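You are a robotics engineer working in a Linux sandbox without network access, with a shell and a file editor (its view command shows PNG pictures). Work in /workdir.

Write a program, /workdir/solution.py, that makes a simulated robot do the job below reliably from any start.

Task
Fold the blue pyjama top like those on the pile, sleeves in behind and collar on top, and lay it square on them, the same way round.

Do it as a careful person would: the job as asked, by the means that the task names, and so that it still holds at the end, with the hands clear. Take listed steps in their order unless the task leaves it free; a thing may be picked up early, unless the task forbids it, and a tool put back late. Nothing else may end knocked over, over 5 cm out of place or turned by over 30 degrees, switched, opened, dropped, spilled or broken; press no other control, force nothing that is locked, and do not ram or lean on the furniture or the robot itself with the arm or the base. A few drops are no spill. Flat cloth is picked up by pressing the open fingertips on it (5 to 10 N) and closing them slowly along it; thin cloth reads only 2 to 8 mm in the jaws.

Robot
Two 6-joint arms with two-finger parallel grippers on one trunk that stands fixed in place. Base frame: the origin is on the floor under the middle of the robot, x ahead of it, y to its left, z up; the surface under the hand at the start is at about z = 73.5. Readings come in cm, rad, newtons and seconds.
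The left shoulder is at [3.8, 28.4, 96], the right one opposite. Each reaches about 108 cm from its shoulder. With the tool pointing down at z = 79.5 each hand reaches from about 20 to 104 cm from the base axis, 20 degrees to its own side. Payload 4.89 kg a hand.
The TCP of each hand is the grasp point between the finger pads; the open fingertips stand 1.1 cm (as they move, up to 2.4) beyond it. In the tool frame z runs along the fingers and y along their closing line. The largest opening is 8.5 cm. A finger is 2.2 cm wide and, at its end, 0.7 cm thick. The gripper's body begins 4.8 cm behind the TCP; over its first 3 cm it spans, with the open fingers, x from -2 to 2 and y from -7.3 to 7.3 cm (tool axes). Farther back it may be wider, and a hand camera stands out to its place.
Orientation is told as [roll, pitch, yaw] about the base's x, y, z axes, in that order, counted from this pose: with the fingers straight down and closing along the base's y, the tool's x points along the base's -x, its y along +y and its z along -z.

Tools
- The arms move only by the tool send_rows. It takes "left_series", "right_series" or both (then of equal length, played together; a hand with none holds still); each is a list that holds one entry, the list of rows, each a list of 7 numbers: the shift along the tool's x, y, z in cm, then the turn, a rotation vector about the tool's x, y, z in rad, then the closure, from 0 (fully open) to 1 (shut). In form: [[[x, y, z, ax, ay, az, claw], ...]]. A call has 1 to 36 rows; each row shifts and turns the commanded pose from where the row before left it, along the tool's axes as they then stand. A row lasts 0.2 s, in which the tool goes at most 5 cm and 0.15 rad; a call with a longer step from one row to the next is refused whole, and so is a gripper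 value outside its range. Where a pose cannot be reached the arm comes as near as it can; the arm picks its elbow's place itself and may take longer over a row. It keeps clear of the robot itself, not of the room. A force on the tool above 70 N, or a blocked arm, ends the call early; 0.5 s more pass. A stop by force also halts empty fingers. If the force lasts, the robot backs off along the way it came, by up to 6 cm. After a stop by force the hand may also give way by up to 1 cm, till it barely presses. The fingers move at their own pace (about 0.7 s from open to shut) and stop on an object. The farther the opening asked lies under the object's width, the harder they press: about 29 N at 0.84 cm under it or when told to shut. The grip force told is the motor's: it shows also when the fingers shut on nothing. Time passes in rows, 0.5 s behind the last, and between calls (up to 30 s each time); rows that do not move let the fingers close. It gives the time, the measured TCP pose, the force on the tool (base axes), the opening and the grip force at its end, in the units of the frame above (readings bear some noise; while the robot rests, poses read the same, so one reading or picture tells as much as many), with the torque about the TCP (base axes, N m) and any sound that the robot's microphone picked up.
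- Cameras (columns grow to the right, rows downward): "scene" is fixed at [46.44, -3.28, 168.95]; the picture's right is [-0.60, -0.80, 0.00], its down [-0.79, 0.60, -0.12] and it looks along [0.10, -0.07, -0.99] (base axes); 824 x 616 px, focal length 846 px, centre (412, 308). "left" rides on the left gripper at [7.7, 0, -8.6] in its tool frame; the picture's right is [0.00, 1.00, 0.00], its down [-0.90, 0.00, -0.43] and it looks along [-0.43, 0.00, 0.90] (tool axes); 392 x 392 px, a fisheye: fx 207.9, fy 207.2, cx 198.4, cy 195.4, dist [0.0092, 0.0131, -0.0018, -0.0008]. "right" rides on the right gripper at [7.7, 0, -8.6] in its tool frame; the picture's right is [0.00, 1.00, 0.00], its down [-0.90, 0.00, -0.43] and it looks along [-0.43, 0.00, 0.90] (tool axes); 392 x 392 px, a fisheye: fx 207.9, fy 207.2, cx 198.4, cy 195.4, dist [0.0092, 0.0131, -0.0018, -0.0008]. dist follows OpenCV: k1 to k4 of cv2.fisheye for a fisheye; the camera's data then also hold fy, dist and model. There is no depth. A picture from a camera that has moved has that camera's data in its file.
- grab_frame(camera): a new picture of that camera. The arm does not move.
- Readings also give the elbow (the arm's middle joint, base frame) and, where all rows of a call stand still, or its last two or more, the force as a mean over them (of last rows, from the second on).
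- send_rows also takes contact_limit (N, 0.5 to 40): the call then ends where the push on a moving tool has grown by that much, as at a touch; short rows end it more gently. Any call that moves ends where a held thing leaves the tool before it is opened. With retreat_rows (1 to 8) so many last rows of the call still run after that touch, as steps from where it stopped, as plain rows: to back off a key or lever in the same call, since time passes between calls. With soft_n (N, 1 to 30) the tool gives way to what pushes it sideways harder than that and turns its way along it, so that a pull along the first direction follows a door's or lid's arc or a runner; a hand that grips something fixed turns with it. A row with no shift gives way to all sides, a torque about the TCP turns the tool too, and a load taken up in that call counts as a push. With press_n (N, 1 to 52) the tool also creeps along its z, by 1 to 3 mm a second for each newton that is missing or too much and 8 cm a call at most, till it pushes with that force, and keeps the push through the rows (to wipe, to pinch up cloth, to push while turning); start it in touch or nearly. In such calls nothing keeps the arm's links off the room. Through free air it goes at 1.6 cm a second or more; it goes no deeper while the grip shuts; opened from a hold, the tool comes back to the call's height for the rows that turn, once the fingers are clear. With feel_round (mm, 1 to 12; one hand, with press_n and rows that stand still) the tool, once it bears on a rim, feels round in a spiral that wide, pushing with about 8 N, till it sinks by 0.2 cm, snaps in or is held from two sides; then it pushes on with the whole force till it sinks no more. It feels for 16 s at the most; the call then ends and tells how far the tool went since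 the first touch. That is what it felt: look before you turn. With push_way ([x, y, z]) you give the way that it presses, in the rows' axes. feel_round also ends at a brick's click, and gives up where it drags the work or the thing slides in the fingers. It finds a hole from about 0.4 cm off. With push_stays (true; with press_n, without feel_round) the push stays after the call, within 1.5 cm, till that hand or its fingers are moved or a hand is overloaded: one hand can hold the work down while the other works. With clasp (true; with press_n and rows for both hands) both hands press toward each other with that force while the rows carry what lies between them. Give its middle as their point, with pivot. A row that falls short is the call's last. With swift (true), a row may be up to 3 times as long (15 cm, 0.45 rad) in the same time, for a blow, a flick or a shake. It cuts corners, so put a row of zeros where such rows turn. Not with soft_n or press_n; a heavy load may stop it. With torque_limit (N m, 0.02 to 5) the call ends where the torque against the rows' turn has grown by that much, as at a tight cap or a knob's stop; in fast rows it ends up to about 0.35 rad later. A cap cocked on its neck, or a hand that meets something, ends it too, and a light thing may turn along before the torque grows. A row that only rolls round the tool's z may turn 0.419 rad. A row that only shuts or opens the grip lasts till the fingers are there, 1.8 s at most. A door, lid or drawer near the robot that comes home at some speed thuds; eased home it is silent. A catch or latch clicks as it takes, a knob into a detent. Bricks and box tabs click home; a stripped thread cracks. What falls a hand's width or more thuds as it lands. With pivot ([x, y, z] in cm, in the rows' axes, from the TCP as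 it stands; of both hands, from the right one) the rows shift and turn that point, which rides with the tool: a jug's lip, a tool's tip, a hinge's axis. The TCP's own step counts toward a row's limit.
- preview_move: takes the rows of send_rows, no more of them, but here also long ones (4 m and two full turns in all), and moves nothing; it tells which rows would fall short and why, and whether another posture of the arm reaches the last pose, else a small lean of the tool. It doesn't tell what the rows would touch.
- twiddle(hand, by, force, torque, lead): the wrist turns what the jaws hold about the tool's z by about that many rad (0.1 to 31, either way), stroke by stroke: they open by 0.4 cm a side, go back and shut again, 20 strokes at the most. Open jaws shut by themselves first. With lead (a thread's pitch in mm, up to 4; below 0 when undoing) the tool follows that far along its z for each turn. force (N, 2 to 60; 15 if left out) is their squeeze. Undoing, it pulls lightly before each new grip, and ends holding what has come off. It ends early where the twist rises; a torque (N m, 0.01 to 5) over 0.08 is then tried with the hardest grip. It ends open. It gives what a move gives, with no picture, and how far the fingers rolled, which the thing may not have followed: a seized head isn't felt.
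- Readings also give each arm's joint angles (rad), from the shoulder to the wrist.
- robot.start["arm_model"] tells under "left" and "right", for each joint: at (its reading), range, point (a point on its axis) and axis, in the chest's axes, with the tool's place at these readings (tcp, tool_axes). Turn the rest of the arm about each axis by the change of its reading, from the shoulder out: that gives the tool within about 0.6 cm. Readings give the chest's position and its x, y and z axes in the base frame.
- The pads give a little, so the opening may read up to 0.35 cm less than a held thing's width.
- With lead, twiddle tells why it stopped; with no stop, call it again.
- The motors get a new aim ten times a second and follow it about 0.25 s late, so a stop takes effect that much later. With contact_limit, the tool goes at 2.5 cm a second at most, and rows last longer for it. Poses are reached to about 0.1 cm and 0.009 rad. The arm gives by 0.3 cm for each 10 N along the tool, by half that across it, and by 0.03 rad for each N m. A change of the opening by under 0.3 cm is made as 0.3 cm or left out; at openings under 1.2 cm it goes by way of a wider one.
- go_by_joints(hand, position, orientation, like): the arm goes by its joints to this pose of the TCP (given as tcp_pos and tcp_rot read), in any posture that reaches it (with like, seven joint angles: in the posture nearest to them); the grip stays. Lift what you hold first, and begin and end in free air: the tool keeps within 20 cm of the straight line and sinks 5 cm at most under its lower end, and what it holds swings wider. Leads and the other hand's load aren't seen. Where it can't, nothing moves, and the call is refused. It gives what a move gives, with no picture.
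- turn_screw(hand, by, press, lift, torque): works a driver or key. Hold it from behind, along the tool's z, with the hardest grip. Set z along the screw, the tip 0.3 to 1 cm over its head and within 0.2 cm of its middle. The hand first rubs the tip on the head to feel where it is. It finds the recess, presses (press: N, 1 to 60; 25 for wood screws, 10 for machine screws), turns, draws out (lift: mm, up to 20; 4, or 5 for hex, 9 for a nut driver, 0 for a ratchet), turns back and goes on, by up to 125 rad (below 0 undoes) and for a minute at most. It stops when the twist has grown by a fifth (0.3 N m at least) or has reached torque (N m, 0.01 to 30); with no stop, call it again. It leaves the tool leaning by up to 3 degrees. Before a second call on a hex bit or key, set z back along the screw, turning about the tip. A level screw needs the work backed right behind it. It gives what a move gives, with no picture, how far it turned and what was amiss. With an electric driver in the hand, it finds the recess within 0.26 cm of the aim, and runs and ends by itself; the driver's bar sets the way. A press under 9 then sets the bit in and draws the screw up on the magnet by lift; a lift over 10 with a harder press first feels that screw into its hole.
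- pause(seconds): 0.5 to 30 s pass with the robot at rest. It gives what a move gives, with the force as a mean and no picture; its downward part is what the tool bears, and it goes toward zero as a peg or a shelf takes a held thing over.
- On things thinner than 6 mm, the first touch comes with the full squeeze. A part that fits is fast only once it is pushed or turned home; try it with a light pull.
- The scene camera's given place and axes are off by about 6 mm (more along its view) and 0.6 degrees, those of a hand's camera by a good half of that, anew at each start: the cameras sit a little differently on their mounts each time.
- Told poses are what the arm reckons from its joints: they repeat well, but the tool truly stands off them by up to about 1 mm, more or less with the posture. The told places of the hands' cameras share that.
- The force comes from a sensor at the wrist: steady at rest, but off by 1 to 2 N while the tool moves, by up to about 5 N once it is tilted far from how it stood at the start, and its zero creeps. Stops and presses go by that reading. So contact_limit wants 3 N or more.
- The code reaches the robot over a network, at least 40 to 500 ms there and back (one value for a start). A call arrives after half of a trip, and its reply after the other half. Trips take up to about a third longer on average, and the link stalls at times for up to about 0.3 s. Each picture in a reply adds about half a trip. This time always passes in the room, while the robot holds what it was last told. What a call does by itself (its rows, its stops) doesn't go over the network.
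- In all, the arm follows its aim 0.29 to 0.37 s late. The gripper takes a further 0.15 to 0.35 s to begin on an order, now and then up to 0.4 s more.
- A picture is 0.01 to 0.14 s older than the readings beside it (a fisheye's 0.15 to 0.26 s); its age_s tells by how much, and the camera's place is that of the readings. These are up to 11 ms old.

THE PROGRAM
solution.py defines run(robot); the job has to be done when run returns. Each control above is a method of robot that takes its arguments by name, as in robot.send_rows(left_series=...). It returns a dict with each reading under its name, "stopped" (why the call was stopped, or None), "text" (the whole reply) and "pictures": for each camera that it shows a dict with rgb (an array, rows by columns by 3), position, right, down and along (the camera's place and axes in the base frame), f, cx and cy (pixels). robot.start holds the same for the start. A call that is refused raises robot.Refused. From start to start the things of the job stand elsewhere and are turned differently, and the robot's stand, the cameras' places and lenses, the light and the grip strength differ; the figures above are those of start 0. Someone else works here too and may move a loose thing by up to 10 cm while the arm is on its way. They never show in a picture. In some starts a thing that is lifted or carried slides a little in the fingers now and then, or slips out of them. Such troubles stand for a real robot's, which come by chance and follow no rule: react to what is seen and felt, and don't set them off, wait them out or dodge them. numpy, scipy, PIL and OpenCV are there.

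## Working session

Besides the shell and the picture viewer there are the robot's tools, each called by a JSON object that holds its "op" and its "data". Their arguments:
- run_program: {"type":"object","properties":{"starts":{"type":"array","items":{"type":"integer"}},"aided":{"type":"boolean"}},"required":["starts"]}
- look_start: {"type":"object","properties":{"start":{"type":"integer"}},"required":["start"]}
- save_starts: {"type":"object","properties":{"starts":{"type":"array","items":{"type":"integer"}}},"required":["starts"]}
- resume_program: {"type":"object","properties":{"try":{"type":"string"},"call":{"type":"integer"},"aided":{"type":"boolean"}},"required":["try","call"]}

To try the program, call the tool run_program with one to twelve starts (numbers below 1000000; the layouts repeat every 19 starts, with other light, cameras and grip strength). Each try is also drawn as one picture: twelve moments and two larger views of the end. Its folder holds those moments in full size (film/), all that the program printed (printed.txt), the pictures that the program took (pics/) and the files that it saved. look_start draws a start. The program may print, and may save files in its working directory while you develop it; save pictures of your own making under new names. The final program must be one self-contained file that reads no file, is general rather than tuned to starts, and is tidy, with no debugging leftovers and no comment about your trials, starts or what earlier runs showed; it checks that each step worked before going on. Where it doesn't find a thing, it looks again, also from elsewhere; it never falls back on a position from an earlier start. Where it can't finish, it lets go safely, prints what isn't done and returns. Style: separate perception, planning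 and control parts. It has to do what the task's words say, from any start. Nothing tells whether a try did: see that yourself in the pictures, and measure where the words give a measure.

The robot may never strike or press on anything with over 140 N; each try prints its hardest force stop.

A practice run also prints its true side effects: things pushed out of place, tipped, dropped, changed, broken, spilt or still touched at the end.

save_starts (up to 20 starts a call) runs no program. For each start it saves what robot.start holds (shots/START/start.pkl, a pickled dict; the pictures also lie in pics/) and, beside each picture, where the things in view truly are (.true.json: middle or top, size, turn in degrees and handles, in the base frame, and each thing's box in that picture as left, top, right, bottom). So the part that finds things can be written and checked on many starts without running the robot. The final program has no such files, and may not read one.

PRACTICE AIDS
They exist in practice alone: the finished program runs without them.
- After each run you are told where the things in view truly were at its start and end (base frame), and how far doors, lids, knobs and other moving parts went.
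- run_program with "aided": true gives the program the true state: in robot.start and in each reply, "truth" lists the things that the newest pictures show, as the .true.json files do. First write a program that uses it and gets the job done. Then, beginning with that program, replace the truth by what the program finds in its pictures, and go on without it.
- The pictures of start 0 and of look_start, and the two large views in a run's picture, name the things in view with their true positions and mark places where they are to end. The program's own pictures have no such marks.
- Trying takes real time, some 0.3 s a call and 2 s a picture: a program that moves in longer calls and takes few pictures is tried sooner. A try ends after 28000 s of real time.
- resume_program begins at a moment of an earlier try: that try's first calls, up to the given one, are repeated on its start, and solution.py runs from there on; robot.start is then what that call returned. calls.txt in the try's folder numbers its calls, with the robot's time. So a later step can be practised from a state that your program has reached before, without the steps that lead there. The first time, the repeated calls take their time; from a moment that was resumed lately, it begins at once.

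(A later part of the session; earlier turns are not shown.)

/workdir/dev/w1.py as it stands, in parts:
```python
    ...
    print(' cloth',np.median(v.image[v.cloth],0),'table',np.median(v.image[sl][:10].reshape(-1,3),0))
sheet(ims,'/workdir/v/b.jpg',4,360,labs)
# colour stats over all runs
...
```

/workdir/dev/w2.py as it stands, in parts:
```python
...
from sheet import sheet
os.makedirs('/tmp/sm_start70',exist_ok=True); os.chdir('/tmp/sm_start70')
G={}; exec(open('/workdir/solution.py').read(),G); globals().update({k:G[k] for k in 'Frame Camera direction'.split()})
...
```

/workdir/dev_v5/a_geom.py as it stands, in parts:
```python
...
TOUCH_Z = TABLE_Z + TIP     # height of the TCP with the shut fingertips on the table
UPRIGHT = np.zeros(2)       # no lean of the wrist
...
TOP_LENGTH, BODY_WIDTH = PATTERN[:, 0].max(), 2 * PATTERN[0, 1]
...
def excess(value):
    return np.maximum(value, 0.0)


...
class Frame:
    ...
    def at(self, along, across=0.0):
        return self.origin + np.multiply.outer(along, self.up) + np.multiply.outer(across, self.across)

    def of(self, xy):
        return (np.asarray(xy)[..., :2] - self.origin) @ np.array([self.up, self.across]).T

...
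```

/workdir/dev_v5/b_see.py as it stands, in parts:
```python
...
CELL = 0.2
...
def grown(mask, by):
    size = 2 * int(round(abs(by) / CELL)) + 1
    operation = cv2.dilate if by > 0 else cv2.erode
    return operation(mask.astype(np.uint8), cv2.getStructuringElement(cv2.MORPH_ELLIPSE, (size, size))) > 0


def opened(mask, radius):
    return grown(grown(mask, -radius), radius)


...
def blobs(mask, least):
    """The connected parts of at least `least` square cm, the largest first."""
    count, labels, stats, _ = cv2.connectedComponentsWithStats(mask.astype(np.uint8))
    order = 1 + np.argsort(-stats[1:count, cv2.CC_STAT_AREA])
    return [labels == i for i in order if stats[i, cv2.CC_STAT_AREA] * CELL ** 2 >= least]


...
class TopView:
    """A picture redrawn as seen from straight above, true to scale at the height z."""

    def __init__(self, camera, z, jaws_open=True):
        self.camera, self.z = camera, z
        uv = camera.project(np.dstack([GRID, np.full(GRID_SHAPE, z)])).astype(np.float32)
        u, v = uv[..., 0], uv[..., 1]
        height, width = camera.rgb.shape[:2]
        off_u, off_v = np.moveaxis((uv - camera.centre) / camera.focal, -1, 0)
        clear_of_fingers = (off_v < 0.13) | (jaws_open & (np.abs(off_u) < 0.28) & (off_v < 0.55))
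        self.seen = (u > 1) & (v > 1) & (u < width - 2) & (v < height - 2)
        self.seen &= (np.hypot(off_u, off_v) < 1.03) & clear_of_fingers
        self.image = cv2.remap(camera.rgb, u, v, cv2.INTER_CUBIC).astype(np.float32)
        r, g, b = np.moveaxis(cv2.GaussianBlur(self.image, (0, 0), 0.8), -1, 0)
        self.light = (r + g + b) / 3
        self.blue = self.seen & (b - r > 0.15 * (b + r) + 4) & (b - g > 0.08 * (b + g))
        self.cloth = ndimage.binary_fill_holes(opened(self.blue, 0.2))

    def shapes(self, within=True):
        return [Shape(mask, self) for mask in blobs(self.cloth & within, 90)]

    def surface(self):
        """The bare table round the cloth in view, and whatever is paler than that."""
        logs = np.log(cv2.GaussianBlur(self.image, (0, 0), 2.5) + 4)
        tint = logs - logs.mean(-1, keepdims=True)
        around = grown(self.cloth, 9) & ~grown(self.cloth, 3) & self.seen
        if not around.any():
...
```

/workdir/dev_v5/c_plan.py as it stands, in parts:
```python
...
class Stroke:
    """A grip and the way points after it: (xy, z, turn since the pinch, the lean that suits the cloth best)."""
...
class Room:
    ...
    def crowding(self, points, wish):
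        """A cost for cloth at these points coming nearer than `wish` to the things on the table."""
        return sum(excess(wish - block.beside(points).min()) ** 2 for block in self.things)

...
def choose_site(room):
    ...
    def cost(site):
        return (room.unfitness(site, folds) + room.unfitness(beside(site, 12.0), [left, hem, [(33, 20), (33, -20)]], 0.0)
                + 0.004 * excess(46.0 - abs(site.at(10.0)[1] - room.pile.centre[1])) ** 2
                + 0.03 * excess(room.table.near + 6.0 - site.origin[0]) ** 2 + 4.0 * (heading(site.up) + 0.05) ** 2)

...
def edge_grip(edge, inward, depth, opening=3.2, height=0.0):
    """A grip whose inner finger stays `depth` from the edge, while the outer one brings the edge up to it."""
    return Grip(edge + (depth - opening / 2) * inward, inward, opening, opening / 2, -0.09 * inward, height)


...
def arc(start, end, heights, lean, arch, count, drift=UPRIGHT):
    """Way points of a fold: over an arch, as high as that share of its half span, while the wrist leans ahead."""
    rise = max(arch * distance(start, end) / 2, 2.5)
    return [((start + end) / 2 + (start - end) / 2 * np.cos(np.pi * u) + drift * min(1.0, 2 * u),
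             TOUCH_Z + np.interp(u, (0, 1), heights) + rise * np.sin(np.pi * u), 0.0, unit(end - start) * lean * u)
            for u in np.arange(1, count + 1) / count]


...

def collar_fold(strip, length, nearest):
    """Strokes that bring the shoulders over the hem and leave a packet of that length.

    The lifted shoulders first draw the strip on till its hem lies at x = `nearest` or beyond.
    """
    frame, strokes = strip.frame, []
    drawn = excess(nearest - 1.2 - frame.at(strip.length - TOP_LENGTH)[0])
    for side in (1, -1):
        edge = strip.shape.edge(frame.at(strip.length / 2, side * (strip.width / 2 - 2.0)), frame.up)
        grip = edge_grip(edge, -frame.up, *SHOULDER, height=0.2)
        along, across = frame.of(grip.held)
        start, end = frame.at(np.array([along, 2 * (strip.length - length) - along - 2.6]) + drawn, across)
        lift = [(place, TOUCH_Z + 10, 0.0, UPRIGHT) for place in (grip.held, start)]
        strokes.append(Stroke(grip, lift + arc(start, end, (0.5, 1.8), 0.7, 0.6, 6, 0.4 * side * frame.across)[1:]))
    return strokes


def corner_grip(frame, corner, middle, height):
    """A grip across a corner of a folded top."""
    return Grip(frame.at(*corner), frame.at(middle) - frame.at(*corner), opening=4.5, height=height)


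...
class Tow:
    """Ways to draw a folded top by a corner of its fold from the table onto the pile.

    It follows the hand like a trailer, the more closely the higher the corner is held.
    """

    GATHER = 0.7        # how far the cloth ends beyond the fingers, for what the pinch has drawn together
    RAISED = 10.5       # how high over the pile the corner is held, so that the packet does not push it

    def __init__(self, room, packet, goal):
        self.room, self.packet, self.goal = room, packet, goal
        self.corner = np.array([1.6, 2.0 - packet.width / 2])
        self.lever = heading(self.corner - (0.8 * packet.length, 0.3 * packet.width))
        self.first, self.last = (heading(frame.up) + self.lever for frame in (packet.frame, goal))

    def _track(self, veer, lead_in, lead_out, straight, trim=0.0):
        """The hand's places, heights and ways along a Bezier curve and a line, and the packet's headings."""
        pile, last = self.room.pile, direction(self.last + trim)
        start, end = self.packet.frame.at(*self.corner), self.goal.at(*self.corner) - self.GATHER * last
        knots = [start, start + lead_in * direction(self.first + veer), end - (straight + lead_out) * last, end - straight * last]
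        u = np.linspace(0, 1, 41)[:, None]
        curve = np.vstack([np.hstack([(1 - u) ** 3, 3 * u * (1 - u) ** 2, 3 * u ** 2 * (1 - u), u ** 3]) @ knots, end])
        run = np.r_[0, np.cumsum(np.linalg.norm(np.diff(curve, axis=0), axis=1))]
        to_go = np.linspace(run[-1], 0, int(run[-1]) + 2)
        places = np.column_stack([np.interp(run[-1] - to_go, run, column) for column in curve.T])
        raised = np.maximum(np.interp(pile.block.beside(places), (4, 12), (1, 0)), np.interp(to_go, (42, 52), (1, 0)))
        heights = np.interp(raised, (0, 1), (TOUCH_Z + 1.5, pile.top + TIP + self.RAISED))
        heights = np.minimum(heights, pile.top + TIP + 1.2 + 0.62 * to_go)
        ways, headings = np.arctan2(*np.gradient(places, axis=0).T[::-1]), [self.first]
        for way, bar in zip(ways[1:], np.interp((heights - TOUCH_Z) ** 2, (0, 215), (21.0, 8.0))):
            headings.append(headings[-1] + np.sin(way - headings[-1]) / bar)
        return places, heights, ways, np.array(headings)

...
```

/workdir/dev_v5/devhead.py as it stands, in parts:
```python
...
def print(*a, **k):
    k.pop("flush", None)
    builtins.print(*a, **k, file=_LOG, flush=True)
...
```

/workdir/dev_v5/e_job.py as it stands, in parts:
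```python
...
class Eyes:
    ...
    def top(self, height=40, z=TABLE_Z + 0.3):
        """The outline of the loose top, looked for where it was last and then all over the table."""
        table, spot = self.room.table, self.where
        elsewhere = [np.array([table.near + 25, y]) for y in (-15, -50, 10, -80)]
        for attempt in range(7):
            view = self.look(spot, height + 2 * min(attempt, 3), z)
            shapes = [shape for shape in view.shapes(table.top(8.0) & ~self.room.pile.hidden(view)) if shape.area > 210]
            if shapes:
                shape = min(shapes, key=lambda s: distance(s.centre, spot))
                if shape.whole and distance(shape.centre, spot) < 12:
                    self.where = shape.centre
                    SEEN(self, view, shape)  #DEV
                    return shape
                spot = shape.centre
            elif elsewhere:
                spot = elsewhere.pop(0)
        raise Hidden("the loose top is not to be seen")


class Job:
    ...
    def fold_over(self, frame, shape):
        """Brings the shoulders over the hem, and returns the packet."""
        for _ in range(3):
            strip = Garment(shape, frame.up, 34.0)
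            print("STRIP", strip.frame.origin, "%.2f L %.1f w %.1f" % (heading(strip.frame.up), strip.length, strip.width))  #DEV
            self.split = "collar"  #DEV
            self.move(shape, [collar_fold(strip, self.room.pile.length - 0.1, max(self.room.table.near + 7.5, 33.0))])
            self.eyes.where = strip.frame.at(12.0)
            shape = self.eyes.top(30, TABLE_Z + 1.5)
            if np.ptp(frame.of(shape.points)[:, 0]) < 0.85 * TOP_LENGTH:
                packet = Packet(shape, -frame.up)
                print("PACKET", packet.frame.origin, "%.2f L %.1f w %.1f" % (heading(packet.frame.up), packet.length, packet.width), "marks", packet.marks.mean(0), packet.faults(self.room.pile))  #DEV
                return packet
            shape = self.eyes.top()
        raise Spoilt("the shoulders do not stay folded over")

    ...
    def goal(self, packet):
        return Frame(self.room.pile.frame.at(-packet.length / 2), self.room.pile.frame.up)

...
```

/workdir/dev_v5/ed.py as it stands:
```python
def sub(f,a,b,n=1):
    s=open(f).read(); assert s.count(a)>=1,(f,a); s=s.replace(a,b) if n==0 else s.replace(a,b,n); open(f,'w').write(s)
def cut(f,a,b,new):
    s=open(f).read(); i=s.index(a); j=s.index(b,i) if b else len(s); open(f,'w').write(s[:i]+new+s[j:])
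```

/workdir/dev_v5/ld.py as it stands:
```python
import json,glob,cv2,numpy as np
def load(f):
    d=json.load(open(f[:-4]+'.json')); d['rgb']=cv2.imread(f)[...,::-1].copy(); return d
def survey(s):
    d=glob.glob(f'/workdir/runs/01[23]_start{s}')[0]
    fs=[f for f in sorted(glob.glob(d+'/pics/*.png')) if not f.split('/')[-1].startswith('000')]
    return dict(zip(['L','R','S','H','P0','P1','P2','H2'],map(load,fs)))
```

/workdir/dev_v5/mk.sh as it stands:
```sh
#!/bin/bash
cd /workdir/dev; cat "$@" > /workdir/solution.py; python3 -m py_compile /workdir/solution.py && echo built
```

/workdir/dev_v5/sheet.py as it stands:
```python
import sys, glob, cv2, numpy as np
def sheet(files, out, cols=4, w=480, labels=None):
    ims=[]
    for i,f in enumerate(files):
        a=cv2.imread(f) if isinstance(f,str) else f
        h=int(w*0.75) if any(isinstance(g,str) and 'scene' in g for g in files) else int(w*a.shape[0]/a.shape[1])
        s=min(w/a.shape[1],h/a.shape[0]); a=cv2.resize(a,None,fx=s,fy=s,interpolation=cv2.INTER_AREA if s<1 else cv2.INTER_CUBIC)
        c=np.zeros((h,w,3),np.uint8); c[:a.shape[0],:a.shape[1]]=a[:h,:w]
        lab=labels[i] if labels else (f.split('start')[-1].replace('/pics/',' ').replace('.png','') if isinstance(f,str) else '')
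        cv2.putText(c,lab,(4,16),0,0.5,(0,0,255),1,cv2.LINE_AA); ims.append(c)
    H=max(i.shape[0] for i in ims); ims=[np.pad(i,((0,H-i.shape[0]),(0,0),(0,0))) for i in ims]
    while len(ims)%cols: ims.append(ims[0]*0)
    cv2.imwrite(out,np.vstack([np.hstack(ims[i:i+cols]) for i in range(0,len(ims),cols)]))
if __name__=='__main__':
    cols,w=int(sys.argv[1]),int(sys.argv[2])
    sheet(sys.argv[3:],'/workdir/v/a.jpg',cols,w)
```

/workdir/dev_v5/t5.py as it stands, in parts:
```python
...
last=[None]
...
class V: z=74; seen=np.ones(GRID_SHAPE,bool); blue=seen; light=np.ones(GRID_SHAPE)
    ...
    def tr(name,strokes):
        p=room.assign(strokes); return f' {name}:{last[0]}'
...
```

View /workdir/v/a.jpg

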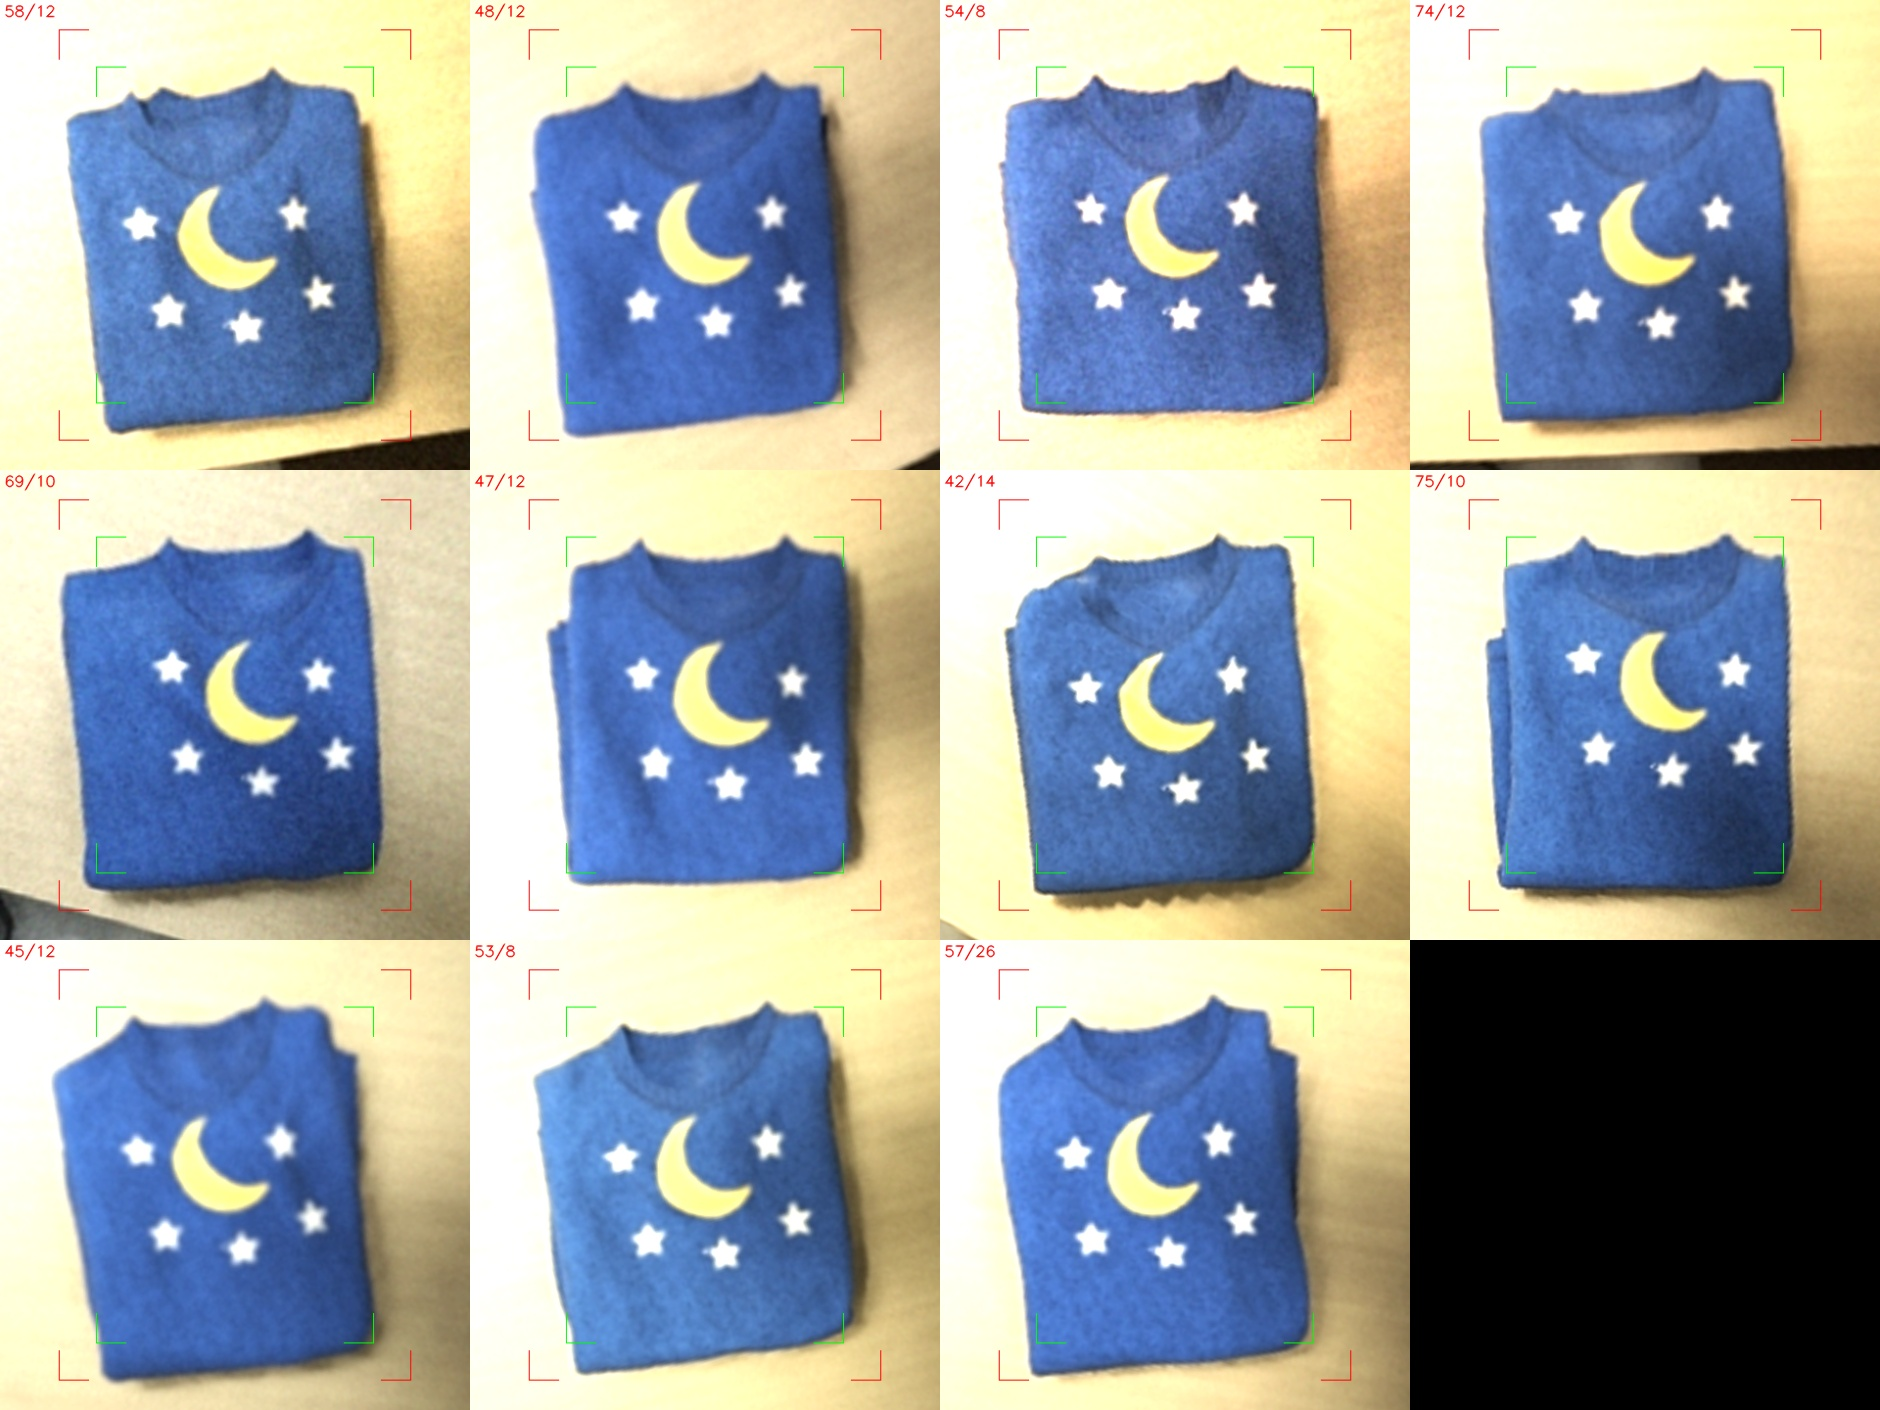

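```bash
cd /workdir/dev; grep -n -B4 -A6 "did not get" ../runs/021_start57/log.txt | cut -c1-420; grep -c SHORT ../runs/021_*/log.txt; grep -h SHORT ../runs/021_*/log.txt | sed 's/.*SHORT//' | cut -c1-250; for s in 58 42 45 47 48 69 53 54 74 75; do echo $s $(grep -E "^(SITE)" ../runs/021_start$s/log.txt | cut -c1-30) $(grep -E "^PLAN" ../runs/021_start$s/log.txt | awk '{printf "%s%s ", ($3==5?"T":""), $5}'); done; cat t5.py
```

```text
159-VIEW 13 area 1320 [ 59.45 -20.35] [([[61.4, 0.4, 73.7], [40.1, -4.2, 73.7], [39.1, -35.7, 75.0], [83.0, -22.4, 73.6]], [64.9, -39.1, 73.7], 76.5)]
160-PLAN twists 1 cost 0.17
161-  mv t=369.7 w=1783 n=16  | l [40.78 -6.71 88.67  0.24 -0.29 -0.07] g3.56 F[0.7, 1.9, 0.7] | r [ 81.56 -20.3   88.5    1.01   0.16   0.25] g3.56 F[-0.1, -0.2, 0.1] SHORT ['left hand out of reach, approached as far as the arm can: row 13 (row 13: the arm would meet the other arm; short by 0.4 cm and 0.0 rad)']
162-  mv t=371.0 w=1785 n=5  | l [40.83 -6.77 88.66  0.24 -0.29 -0.07] g3.56 F[0.2, 2.4, 0.8] | r [ 81.67 -20.16  88.47   1.01   0.16   0.25] g3.56 F[-0.6, -0.7, -0.1] SHORT ['left hand out of reach, approached as far as the arm can: row 2 (row 2: the arm would meet the other arm; short by 0.4 cm and 0.0 rad)']
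163:Trying again: an arm did not get to its place.
164-  mv t=375.1 w=1789 n=16  | l [ 37.96  39.96 113.55   0.    -0.    -0.  ] g8.53 F[0.3, -0.2, 0.7] | r [ 64.14 -20.31 113.44  -0.    -0.     0.  ] g8.53 F[0.5, -0.7, -0.4] 
165-VIEW 14 area 1320 [ 59.44 -20.35] [([[61.4, 0.4, 73.7], [40.1, -4.2, 73.7], [39.1, -35.7, 75.0], [83.0, -22.4, 73.6]], [64.9, -39.1, 73.7], 76.5)]
166-PLAN twists 1 cost 0.17
167-  mv t=380.6 w=1796 n=16  | l [40.3  -6.85 83.41  0.23 -0.29 -0.07] g3.64 F[0.7, 2.3, 0.5] | r [ 81.48 -20.08  83.22   0.99   0.17   0.25] g3.64 F[-0.7, -0.1, 0.1] 
168-  mv t=384.8 w=1807 n=3 {'contact_limit': 10.0} | l [40.68 -7.1  76.25  0.24 -0.3  -0.07] g3.64 F[0.8, 2.2, 1.5] | r [ 81.59 -20.19  76.22   0.99   0.17   0.25] g3.69 F[-0.6, -0.1, 1.4] 
169-  mv t=386.3 w=1816 n=3 {'press_n': 7.0} | l [40.74 -7.12 76.16  0.24 -0.29 -0.08] g3.69 F[-1.0, 3.2, 7.2] | r [ 81.58 -20.27  76.17   0.99   0.16   0.25] g3.69 F[0.0, 1.4, 6.6] 
../runs/021_start42/log.txt:0
../runs/021_start45/log.txt:0
../runs/021_start47/log.txt:0
../runs/021_start48/log.txt:0
../runs/021_start52/log.txt:0
../runs/021_start53/log.txt:0
../runs/021_start54/log.txt:0
../runs/021_start57/log.txt:2
../runs/021_start58/log.txt:0
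../runs/021_start69/log.txt:0
../runs/021_start74/log.txt:0
../runs/021_start75/log.txt:0
 ['left hand out of reach, approached as far as the arm can: row 13 (row 13: the arm would meet the other arm; short by 0.4 cm and 0.0 rad)']
 ['left hand out of reach, approached as far as the arm can: row 2 (row 2: the arm would meet the other arm; short by 0.4 cm and 0.0 rad)']
58 SITE [ 30.6 -26. ] 0.099999999 0.22 1.45 0.03 0.85 0.03 0.80 0.03 0.21 0.27 1.17 0.36 0.05
42 SITE [ 24. -16.] 0.0 table [24 0.87 1.08 0.87 inf T17.01 2.51 1.93 0.85 1.57 0.03 0.29 0.14 9.45 T1.37 0.53
45 SITE [ 29.2 -24. ] 0.0 table [ 0.41 1.64 0.03 0.99 0.03 0.84 0.04 0.25 0.26 inf T2.51 0.34 0.05 0.05
47 SITE [ 28.8 -24. ] 0.099999999 0.28 1.01 0.03 0.43 0.03 0.41 0.03 0.18 0.21 1.37 0.49
48 SITE [ 22.6 -16. ] 0.0 table [ 1.20 1.52 0.04 0.82 0.04 0.75 0.04 0.33 0.22 0.69 1.26 0.04 0.05
69 SITE [ 40.2 -10. ] 0.0 table [ 0.10 1.36 0.03 0.09 0.03 0.13 0.13 3.88 0.41 0.05 0.05
53 SITE [ 39. -14.] 0.0 table [ 3 0.20 1.37 0.08 0.13 0.13 inf T1.37 0.36 0.05 0.05
54 SITE [ 31.2 -26. ] 0.099999999 0.23 1.22 0.03 0.27 0.26 1.18 0.45 0.05
74 SITE [ 40.6 -14. ] 0.099999999 0.08 inf T1.56 1.50 1.64 inf T1.39 1.59 0.03 0.13 0.13 0.35 0.57
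75 SITE [ 38.6 -22. ] 0.0 table [ inf T1.62 inf Tinf 1.76 0.11 0.45 0.15 0.13 0.40 inf T2.96 0.64
SHOULDER=(4.5,4.6); exec(open('a_geom.py').read()); exec(open('b_see.py').read()); exec(open('c_plan.py').read().replace('print(','LASTP('))
from ld import *
import pickle,time,sys,types
from multiprocessing import Pool
np.set_printoptions(precision=1,suppress=True,linewidth=200)
last=[None]
def LASTP(x,*a):
    if x.startswith('PLAN'): last[0]=x.split()[-1]
class V: z=74; seen=np.ones(GRID_SHAPE,bool); blue=seen; light=np.ones(GRID_SHAPE)
def mk(poly): return Shape(filled(poly),V)
def setup(s):
    st=pickle.load(open(f'/workdir/shots/{s}/start.pkl','rb')); room=Room(st); sv=survey(s)
    room.furnish(Table([Camera(sv[k]) for k in 'LR']))
    th=sv_truth(s)
    c,a=th
    F=Frame(c,direction(a)); pl=types.SimpleNamespace(top=77.7,centre=np.array(c),frame=F,length=22.7,width=18.7,plan=Frame(F.at(-11.35),F.up).rectangle(22.7,18.7)); pl.block=Block(pl.plan,76.2); room.pile=pl
    return room
P={0:(72,-54,10),1:(46,-69,-9),2:(49,-60,23),3:(51,-61,2),4:(47,-80,30),5:(53,-62,3),6:(40,-67,2),7:(54,-79,6),8:(58,-72,-30),9:(56,-63,-18),10:(41,-54,-27),11:(63,-69,1),12:(57,-54,16),13:(50,-65,-4),14:(42,-55,21),15:(65,-72,-15),16:(53,-64,-14),17:(55,-51,-2),18:(70,-94,8)}
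def sv_truth(s): return P[s][:2],np.radians(P[s][2])
def go(s):
    room=setup(s); t0=time.time(); site=choose_site(room); T=room.table
    out=f'{s:2d} n{T.near:.0f} l{T.left:.0f} site back {site.origin[0]-T.near:.0f} y {site.origin[1]:.0f} a {heading(site.up):.1f} {time.time()-t0:.1f}s'
    def tr(name,strokes):
        p=room.assign(strokes); return f' {name}:{last[0]}'
    t=json.load(open(f'/workdir/shots/{s}/pics/000_scene.true.json'))['things']; t=[x for x in t if x['name']=='blue pyjama top']
    if t:
        t=t[0]; cl, cr = np.array(t["own_corners"][2][:2]), np.array(t["own_corners"][3][:2]); G = Frame(cl, direction(heading(cl - cr) - 0.64))
        sh=types.SimpleNamespace(centre=np.array(t['centre'][:2]))
        pair=[(0,G.at(-1.3,1.1),direction(heading(G.up)-0.26),0),(0,G.at(-12.4,-13.3),direction(heading(G.up)-0.85),0)]
        out+=tr('cuff',heap_stretch(sh,pair,landings(room,site)[0],0))
    L=landings(room,site)[0]; hem=(L,L.at(40,15.3),L.at(40,-15.3)); hem=(Frame(L.at(10),L.up),L.at(10,15.3),L.at(10,-15.3))
    out+=tr('hem',hem_lift(hem,False,L))
    flat=mk(site.at(*PATTERN.T))
    out+=tr('dl',side_draw(Garment(mk(L.at(*PATTERN.T)),L.up,22),1,(3,32.5),site))+tr('dr',side_draw(Garment(flat,L.up,22),-1,(3,32.5),L))
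    for sd in(-1,1): out+=tr('side',side_fold(flat,site,sd,18.7,(3,32.5)))
    strip=Garment(mk(site.at(*np.clip(PATTERN,(-99,-9.2),(99,9.2)).T)),site.up,34)
    nearest=max(T.near+7.5,33)
    out+=tr('collar',collar_fold(strip,22.6,nearest))
    pk=Packet(mk(Frame(site.at(19.5+max(1.2,nearest-site.origin[0])),-site.up).rectangle(23.2,18.7)),-site.up)
    tow=Tow(room,pk,Frame(room.pile.frame.at(-11.6),room.pile.frame.up)); t0=time.time()
    stroke=next(tow.climbs()); out+=tr('tow',stroke)+f' {time.time()-t0:.1f}s'
    pl,_,w,hd=tow.dev; sk=np.abs(wrap(w-hd)); out+=f' c{tow._cost(*tow.dev):.1f} skew {sk.max():.2f} {np.degrees(wrap(hd[::-1][0:56:7]-tow.last)).round()}'
    im=np.full((500,700,3),255,np.uint8); px=lambda q:np.round(np.stack([(45-np.atleast_2d(q)[:,1])*4.4,(120-np.atleast_2d(q)[:,0])*4.4],1)).astype(np.int32)
    for poly,c in [(np.array([(T.near,T.left),(T.far,T.left),(T.far,-120),(T.near,-120)]),(0,0,0))]+[(b,(0,0,255)) for b in T.things]+[(room.pile.plan,(0,0,255)),(site.at(*PATTERN.T),(255,100,0)),(L.at(*PATTERN.T),(255,220,150))]:
        cv2.polylines(im,[px(poly)],True,c,2)
    cv2.polylines(im,[px(pl)],False,(0,150,0),2)
    for i in list(range(0,len(pl),12))+[-1]:
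        up=direction(hd[i]-tow.lever); F=Frame(pl[i],up); F=Frame(F.at(*-tow.corner),up); cv2.polylines(im,[px(F.rectangle(22.3,18.4))],True,(200,0,200),1)
    return out,im
if __name__=='__main__':
    from sheet import sheet
    r=Pool(8).map(go,range(19))
    for o,_ in r: print(o)
    sheet([i for _,i in r],'/workdir/v/a.jpg',4,450,[str(i) for i in range(19)])
```

```bash
cd /workdir/dev; cp /workdir/solution.py /tmp/sol_v5.py; cat > /tmp/e1.py <<'EOF'
from ed import *
sub('b_see.py','''    """A picture redrawn as seen from straight above, true to scale at the height z."""
''','''    """A picture redrawn as seen from straight above, true to scale at the height z, with the table a neutral grey."""
''')
cut('b_see.py','''        self.image = cv2.remap(''','''    def shapes(self''','''        self.image = cv2.remap(camera.rgb, u, v, cv2.INTER_CUBIC).astype(np.float32)
        self._find_cloth(0.15, 0.08)
        self.around = grown(self.cloth, 9) & ~grown(self.cloth, 3) & self.seen
        if self.around.any():
            self.image *= 160 / np.maximum(np.median(self.image[self.around], axis=0), 20)
            self._find_cloth(0.30, 0.19)

    def _find_cloth(self, over_red, over_green):
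        r, g, b = np.moveaxis(cv2.GaussianBlur(self.image, (0, 0), 0.8), -1, 0)
        self.light = (r + g + b) / 3
        self.blue = self.seen & (b - r > over_red * (b + r) + 4) & (b - g > over_green * (b + g))
        self.cloth = ndimage.binary_fill_holes(opened(self.blue, 0.2))

''')
EOF
cat ed.py; PYTHONPATH=. python3 /tmp/e1.py; sed -n 48,100p b_see.py
```

```text
def sub(f,a,b,n=1):
    s=open(f).read(); assert s.count(a)>=1,(f,a); s=s.replace(a,b) if n==0 else s.replace(a,b,n); open(f,'w').write(s)
def cut(f,a,b,new):
    s=open(f).read(); i=s.index(a); j=s.index(b,i) if b else len(s); open(f,'w').write(s[:i]+new+s[j:])


def extents(points, stations, axis):
    """How far the points reach on the other axis, at each station along this one."""
    slices = [points[np.abs(points[:, axis] - station) < 0.3, 1 - axis] for station in stations]
    return np.array([(s.min(), s.max()) if len(s) else (0.0, 0.0) for s in slices])


class TopView:
    """A picture redrawn as seen from straight above, true to scale at the height z, with the table a neutral grey."""

    def __init__(self, camera, z, jaws_open=True):
        self.camera, self.z = camera, z
        uv = camera.project(np.dstack([GRID, np.full(GRID_SHAPE, z)])).astype(np.float32)
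        u, v = uv[..., 0], uv[..., 1]
        height, width = camera.rgb.shape[:2]
        off_u, off_v = np.moveaxis((uv - camera.centre) / camera.focal, -1, 0)
        clear_of_fingers = (off_v < 0.13) | (jaws_open & (np.abs(off_u) < 0.28) & (off_v < 0.55))
        self.seen = (u > 1) & (v > 1) & (u < width - 2) & (v < height - 2)
        self.seen &= (np.hypot(off_u, off_v) < 1.03) & clear_of_fingers
        self.image = cv2.remap(camera.rgb, u, v, cv2.INTER_CUBIC).astype(np.float32)
        self._find_cloth(0.15, 0.08)
        self.around = grown(self.cloth, 9) & ~grown(self.cloth, 3) & self.seen
        if self.around.any():
            self.image *= 160 / np.maximum(np.median(self.image[self.around], axis=0), 20)
            self._find_cloth(0.30, 0.19)

    def _find_cloth(self, over_red, over_green):
        r, g, b = np.moveaxis(cv2.GaussianBlur(self.image, (0, 0), 0.8), -1, 0)
        self.light = (r + g + b) / 3
        self.blue = self.seen & (b - r > over_red * (b + r) + 4) & (b - g > over_green * (b + g))
        self.cloth = ndimage.binary_fill_holes(opened(self.blue, 0.2))

    def shapes(self, within=True):
        return [Shape(mask, self) for mask in blobs(self.cloth & within, 90)]

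    def surface(self):
        """The bare table round the cloth in view, and whatever is paler than that."""
        logs = np.log(cv2.GaussianBlur(self.image, (0, 0), 2.5) + 4)
        tint = logs - logs.mean(-1, keepdims=True)
        around = grown(self.cloth, 9) & ~grown(self.cloth, 3) & self.seen
        if not around.any():
            return around, around
        tint -= np.median(tint[around], axis=0)
        slope = np.sqrt(sum((d ** 2).sum(-1) for d in np.gradient(logs, CELL, axis=(0, 1))))
        even = opened(self.seen & (slope < 0.07) & (np.linalg.norm(tint, axis=-1) < 0.11), 1.0)
        bare = max(blobs(even, 100) or [even], key=lambda part: (part & around).sum())
        bright = self.light > 0.6 * np.median(self.light[around])
        return bare, opened(self.seen & bright & (tint[..., 2] - tint[..., 0] > 0.1) & ~grown(self.cloth, 2), 0.6)


class Shape:
    """The outline of a piece of cloth, and the print that shows on it."""
```

```bash
cd /workdir/dev; cat > /tmp/e2.py <<'EOF'
from ed import *
sub('b_see.py','''        self._find_cloth(0.15, 0.08)''','''        self._find_cloth(0.12, 0.06)''')
sub('b_see.py','''self.image *= 160 / np''','''self.image *= self.GREY / np''')
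sub('b_see.py','''with the table a neutral grey."""
''','''with the table a neutral grey."""

    GREY = 160.0
''')
cut('b_see.py','''        logs = np.log(''','''class Shape''','''        logs = np.log(cv2.GaussianBlur(self.image, (0, 0), 2.5).clip(0) + 4)
        tint = logs - logs.mean(-1, keepdims=True)
        slope = np.sqrt(sum((d ** 2).sum(-1) for d in np.gradient(logs, CELL, axis=(0, 1))))
        usable = self.seen & self.around.any()
        even = opened(usable & (slope < 0.07) & (np.linalg.norm(tint, axis=-1) < 0.11), 1.0)
        bare = max(blobs(even, 100) or [even], key=lambda part: (part & self.around).sum())
        pale = usable & (self.light > 0.6 * self.GREY) & (tint[..., 2] - tint[..., 0] > 0.1)
        return bare, opened(pale & ~grown(self.cloth, 2), 0.6)


''')
# shoulder grips
cut('c_plan.py','def collar_fold','def corner_grip','''def collar_fold(room, strip, length):
    """Strokes that bring the shoulders over the hem and leave a packet of that length.

    The fingers stand farther in where a thing is close behind the shoulders. Where the hem lies near the robot or
    the table's edge, the lifted shoulders first draw the strip away from there.
    """
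    frame, strokes = strip.frame, []
    drawn = excess(max(room.table.near + 6.3, 31.8) - frame.at(strip.length - TOP_LENGTH)[0])
    edges = np.array([strip.shape.edge(frame.at(strip.length / 2, side * (strip.width / 2 - 2.0)), frame.up)
                      for side in (1, -1)])
    inset = min(np.arange(0.0, 2.6, 0.5), key=lambda by: room.crowding(edges - by * frame.up, 1.5))
    for side, edge in zip((1, -1), edges):
        grip = edge_grip(edge, -frame.up, 5.0 + inset, 4.1, height=0.2)
        along, across = frame.of(grip.held)
        start, end = frame.at(np.array([along, 2 * (strip.length - length) - along - 2.6]) + drawn, across)
        lift = [(place, TOUCH_Z + 10, 0.0, UPRIGHT) for place in (grip.held, start)]
        strokes.append(Stroke(grip, lift + arc(start, end, (0.5, 1.8), 0.7, 0.6, 6, 0.4 * side * frame.across)[1:]))
    print("INSET", inset, "drawn %.1f" % drawn)  #DEV
    return strokes


''')
sub('e_job.py','collar_fold(strip, self.room.pile.length - 0.1, max(self.room.table.near + 7.5, 33.0))','collar_fold(self.room, strip, self.room.pile.length - 0.1)')
sub('c_plan.py','''                + 0.004 * excess(46.0''','''                + 0.4 * room.crowding(site.at(41.0, np.array([7.5, -7.5])), 3.5)
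                + 0.004 * excess(46.0''')
sub('t5.py',"collar_fold(strip,22.6,nearest)","collar_fold(room,strip,22.6)")
sub('t5.py',"    if x.startswith('PLAN'): last[0]=x.split()[-1]","    if x.startswith('PLAN'): last[0]=('T' if x.split()[2]=='5' else '')+x.split()[-1]\n    if x.startswith('INSET'): last[1]=a[0]")
sub('t5.py',"last=[None]","last=[None,None]")
sub('t5.py',"out+=tr('collar',collar_fold(room,strip,22.6))","out+=tr('collar',collar_fold(room,strip,22.6))+' in%.1f'%last[1]")
# tow
sub('c_plan.py',"0.8 * packet.length, 0.3 * packet.width","0.8 * packet.length, 0.19 * packet.width")
sub('c_plan.py',"    GATHER = 0.7        # how far the cloth ends beyond the fingers, for what the pinch has drawn together","    GATHER = np.array([0.9, 0.0])   # how far the fingers stop short, for what the pinch has drawn together")
sub('c_plan.py',"    RAISED = 10.5       #","    RAISED = 10.5                   #")
sub('c_plan.py',"self.goal.at(*self.corner) - self.GATHER * last","self.goal.at(*self.corner + self.GATHER)")
sub('e_job.py',"shape.area > 210","shape.area > 180")
EOF
PYTHONPATH=. python3 /tmp/e2.py; printf '\nNUDGE_FROM = 2.3\nATTEMPTS = 2\n' > tail.py; ./mk.sh a_geom.py devhead.py b_see.py c_plan.py d_ctl.py e_job.py tail.py
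cat > w3.py <<'EOF'
# old vs new masks over all runs
import sys,glob,cv2,numpy as np,os,pickle,time
from ld import *
from sheet import sheet
from multiprocessing import Pool
os.makedirs('/tmp/sm_start70',exist_ok=True); os.chdir('/tmp/sm_start70')
N={}; exec(open('/workdir/solution.py').read(),N); O={}; exec(open('/tmp/sol_v5.py').read(),O)
def go(f):
    d=load(f); vs=[G['TopView'](G['Camera'](d),73.8) for G in (O,N)]
    box=N['filled'](np.array([(12,30),(105,30),(105,-110),(12,-110)]))
    ms=[np.any([np.zeros_like(box)]+[s.mask for s in v.shapes(box)],0) for v in vs]
    diff=N['opened'](ms[0]^ms[1],0.4); a=N['area'](diff)
    im=None
    if a>8:
        c=np.argwhere(diff).mean(0).astype(int); raw=np.clip(vs[0].image[...,::-1]*1.4,0,255).astype(np.uint8).copy()
        for m,col in zip(ms,((0,0,255),(0,255,0))): cv2.drawContours(raw,cv2.findContours(m.astype(np.uint8),cv2.RETR_EXTERNAL,cv2.CHAIN_APPROX_NONE)[0],-1,col,1)
        im=np.pad(raw,((110,110),(110,110),(0,0)))[c[0]:c[0]+220,c[1]:c[1]+220][::-1,::-1]
    return a,f,im,N['area'](ms[0]),N['area'](ms[1])
fs=[f for d in glob.glob('/workdir/runs/02[01]_start*')+glob.glob('/workdir/runs/019_start*') for f in [g for g in sorted(glob.glob(d+'/pics/*.png')) if '000_' not in g][:14] if 'scene' not in f]
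r=sorted(Pool(8).map(go,fs),key=lambda x:-x[0]); print(len(r),sum(x[0]>8 for x in r),np.median([x[4]/x[3] for x in r if x[3]>100]))
seen={};pick=[]
for x in r:
    k=x[1].split('/')[3]
    if x[2] is not None and seen.get(k,0)<2: seen[k]=seen.get(k,0)+1; pick.append(x)
pick=pick[:32]; sheet([x[2] for x in pick],'/workdir/v/b.jpg',8,235,[x[1].split('/')[3].replace('start','')+x[1][-14:-8] for x in pick])
EOF
time python3 w3.py; timeout 400 python3 t5.py | cut -c1-250
```

```text
built
504 71 1.005708300602252
 0 n38 l33 site back 2 y -10 a 0.1 3.3s cuff:0.10 hem:1.02 dl:0.03 dr:0.11 side:0.13 side:0.13 collar:0.19 in0.0 tow:1.45 2.7s c7.9 skew 0.93 [  0.   1.   2.   8.  22.  51.  83. 101.]
 1 n29 l22 site back 0 y -14 a 0.0 3.0s cuff:0.40 hem:1.03 dl:0.03 dr:0.20 side:0.13 side:0.13 collar:0.55 in0.0 tow:0.44 2.2s c6.3 skew 1.00 [-0.  0.  1.  5. 13. 33. 72. 89.]
 2 n29 l32 site back 5 y -20 a 0.1 3.3s cuff:0.21 hem:1.14 dl:0.03 dr:0.33 side:0.13 side:0.13 collar:0.65 in0.0 tow:0.33 2.4s c8.8 skew 1.10 [  0.   0.   2.   5.  14.  35.  76. 102.]
 3 n29 l22 site back 0 y -12 a 0.0 4.0s cuff:0.39 hem:1.02 dl:0.03 dr:0.19 side:0.13 side:0.13 collar:0.48 in0.0 tow:0.45 1.8s c9.0 skew 1.23 [-0.  0.  2.  5. 15. 38. 80. 99.]
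 4 n24 l18 site back 2 y -28 a 0.0 3.9s cuff:0.69 hem:1.87 dl:0.03 dr:1.67 side:0.76 side:0.43 collar:1.79 in0.0 tow:0.29 3.1s c6.6 skew 1.11 [ 0.  0.  0.  1.  3. 16. 44. 67.]
 5 n34 l28 site back 0 y -10 a 0.0 4.0s cuff:0.22 hem:0.78 dl:0.03 dr:0.10 side:0.13 side:0.13 collar:0.19 in0.0 tow:0.37 3.3s c5.4 skew 0.93 [-0.  0.  1.  4. 12. 30. 67. 87.]
 6 n19 l32 site back 4 y -16 a 0.0 3.7s cuff:1.14 hem:1.85 dl:0.04 dr:0.78 side:0.32 side:0.20 collar:0.71 in0.0 tow:0.65 2.3s c5.1 skew 0.92 [-0.  0.  1.  3.  8. 21. 51. 74.]
 7 n29 l13 site back -1 y -12 a 0.0 4.0s cuff:0.62 hem:1.09 dl:0.20 dr:0.20 side:0.13 side:0.29 collar:0.96 in0.0 tow:0.46 1.6s c18.2 skew 1.31 [ 1.  3. 10. 30. 45. 55. 67. 77.]
 8 n34 l18 site back 0 y -26 a 0.0 2.1s cuff:0.22 hem:Tinf dl:0.03 dr:0.99 side:0.32 side:0.17 collar:0.86 in0.0 tow:1.43 3.1s c8.9 skew 0.93 [  0.   1.   3.   8.  23.  54.  93. 113.]
 9 n24 l28 site back 5 y -24 a 0.1 2.9s cuff:0.25 hem:1.00 dl:0.03 dr:0.43 side:0.18 side:0.21 collar:1.18 in0.0 tow:0.61 2.8s c14.3 skew 0.92 [  0.   3.   9.  27.  50.  72. 102. 124.]
10 n19 l33 site back 3 y -14 a 0.0 2.4s cuff:1.03 hem:1.55 dl:0.04 dr:0.67 side:0.25 side:0.18 collar:0.64 in0.0 tow:1.34 2.6s c9.8 skew 0.86 [  0.   1.   2.   8.  22.  53.  91. 112.]
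11 n34 l27 site back 0 y -10 a 0.0 3.2s cuff:0.22 hem:0.77 dl:0.03 dr:0.10 side:0.13 side:0.13 collar:0.18 in0.0 tow:0.57 2.1s c7.5 skew 1.03 [ 0.  1.  2.  7. 18. 44. 74. 89.]
12 n39 l33 site back 0 y -8 a 0.0 2.7s cuff:0.11 hem:1.10 dl:0.03 dr:0.06 side:0.13 side:0.13 collar:0.19 in0.0 tow:0.50 2.3s c6.2 skew 1.01 [ 0.  0.  1.  4. 11. 28. 65. 89.]
13 n29 l33 site back 4 y -20 a 0.1 3.2s cuff:0.22 hem:0.98 dl:0.03 dr:0.33 side:0.13 side:0.13 collar:0.65 in0.0 tow:0.65 2.0s c5.4 skew 0.90 [ 0.  0.  1.  4. 11. 27. 63. 84.]
14 n19 l32 site back 4 y -18 a 0.1 3.5s cuff:0.64 hem:1.18 dl:0.04 dr:0.58 side:0.23 side:0.22 collar:0.92 in0.0 tow:0.38 1.6s c12.1 skew 1.36 [  0.   0.   1.   3.   8.  33.  76. 104.]
15 n39 l13 site back -1 y -14 a 0.0 3.5s cuff:0.20 hem:1.42 dl:0.09 dr:0.09 side:0.13 side:0.20 collar:0.62 in0.0 tow:0.89 2.1s c16.0 skew 1.27 [  0.   1.   3.  11.  31.  68.  93. 103.]
16 n29 l22 site back 0 y -14 a 0.0 1.2s cuff:0.44 hem:1.06 dl:0.03 dr:0.20 side:0.13 side:0.13 collar:0.52 in0.0 tow:0.38 0.6s c9.3 skew 1.27 [ -0.   1.   2.   7.  18.  46.  92. 107.]
17 n39 l32 site back 0 y -6 a 0.0 1.2s cuff:0.10 hem:0.93 dl:0.03 dr:0.03 side:0.13 side:0.13 collar:0.19 in0.0 tow:0.96 0.4s c5.9 skew 1.01 [ 0.  0.  1.  5. 13. 33. 72. 94.]
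18 n39 l3 site back -1 y -22 a 0.0 1.6s cuff:T1.56 hem:Tinf dl:0.18 dr:0.37 side:0.13 side:0.30 collar:T1.75 in0.5 tow:1.76 0.7s c8.2 skew 0.94 [ 0.  1.  5. 15. 28. 40. 55. 67.]
real	1m54.663s
user	3m23.486s
sys	0m18.022s
```

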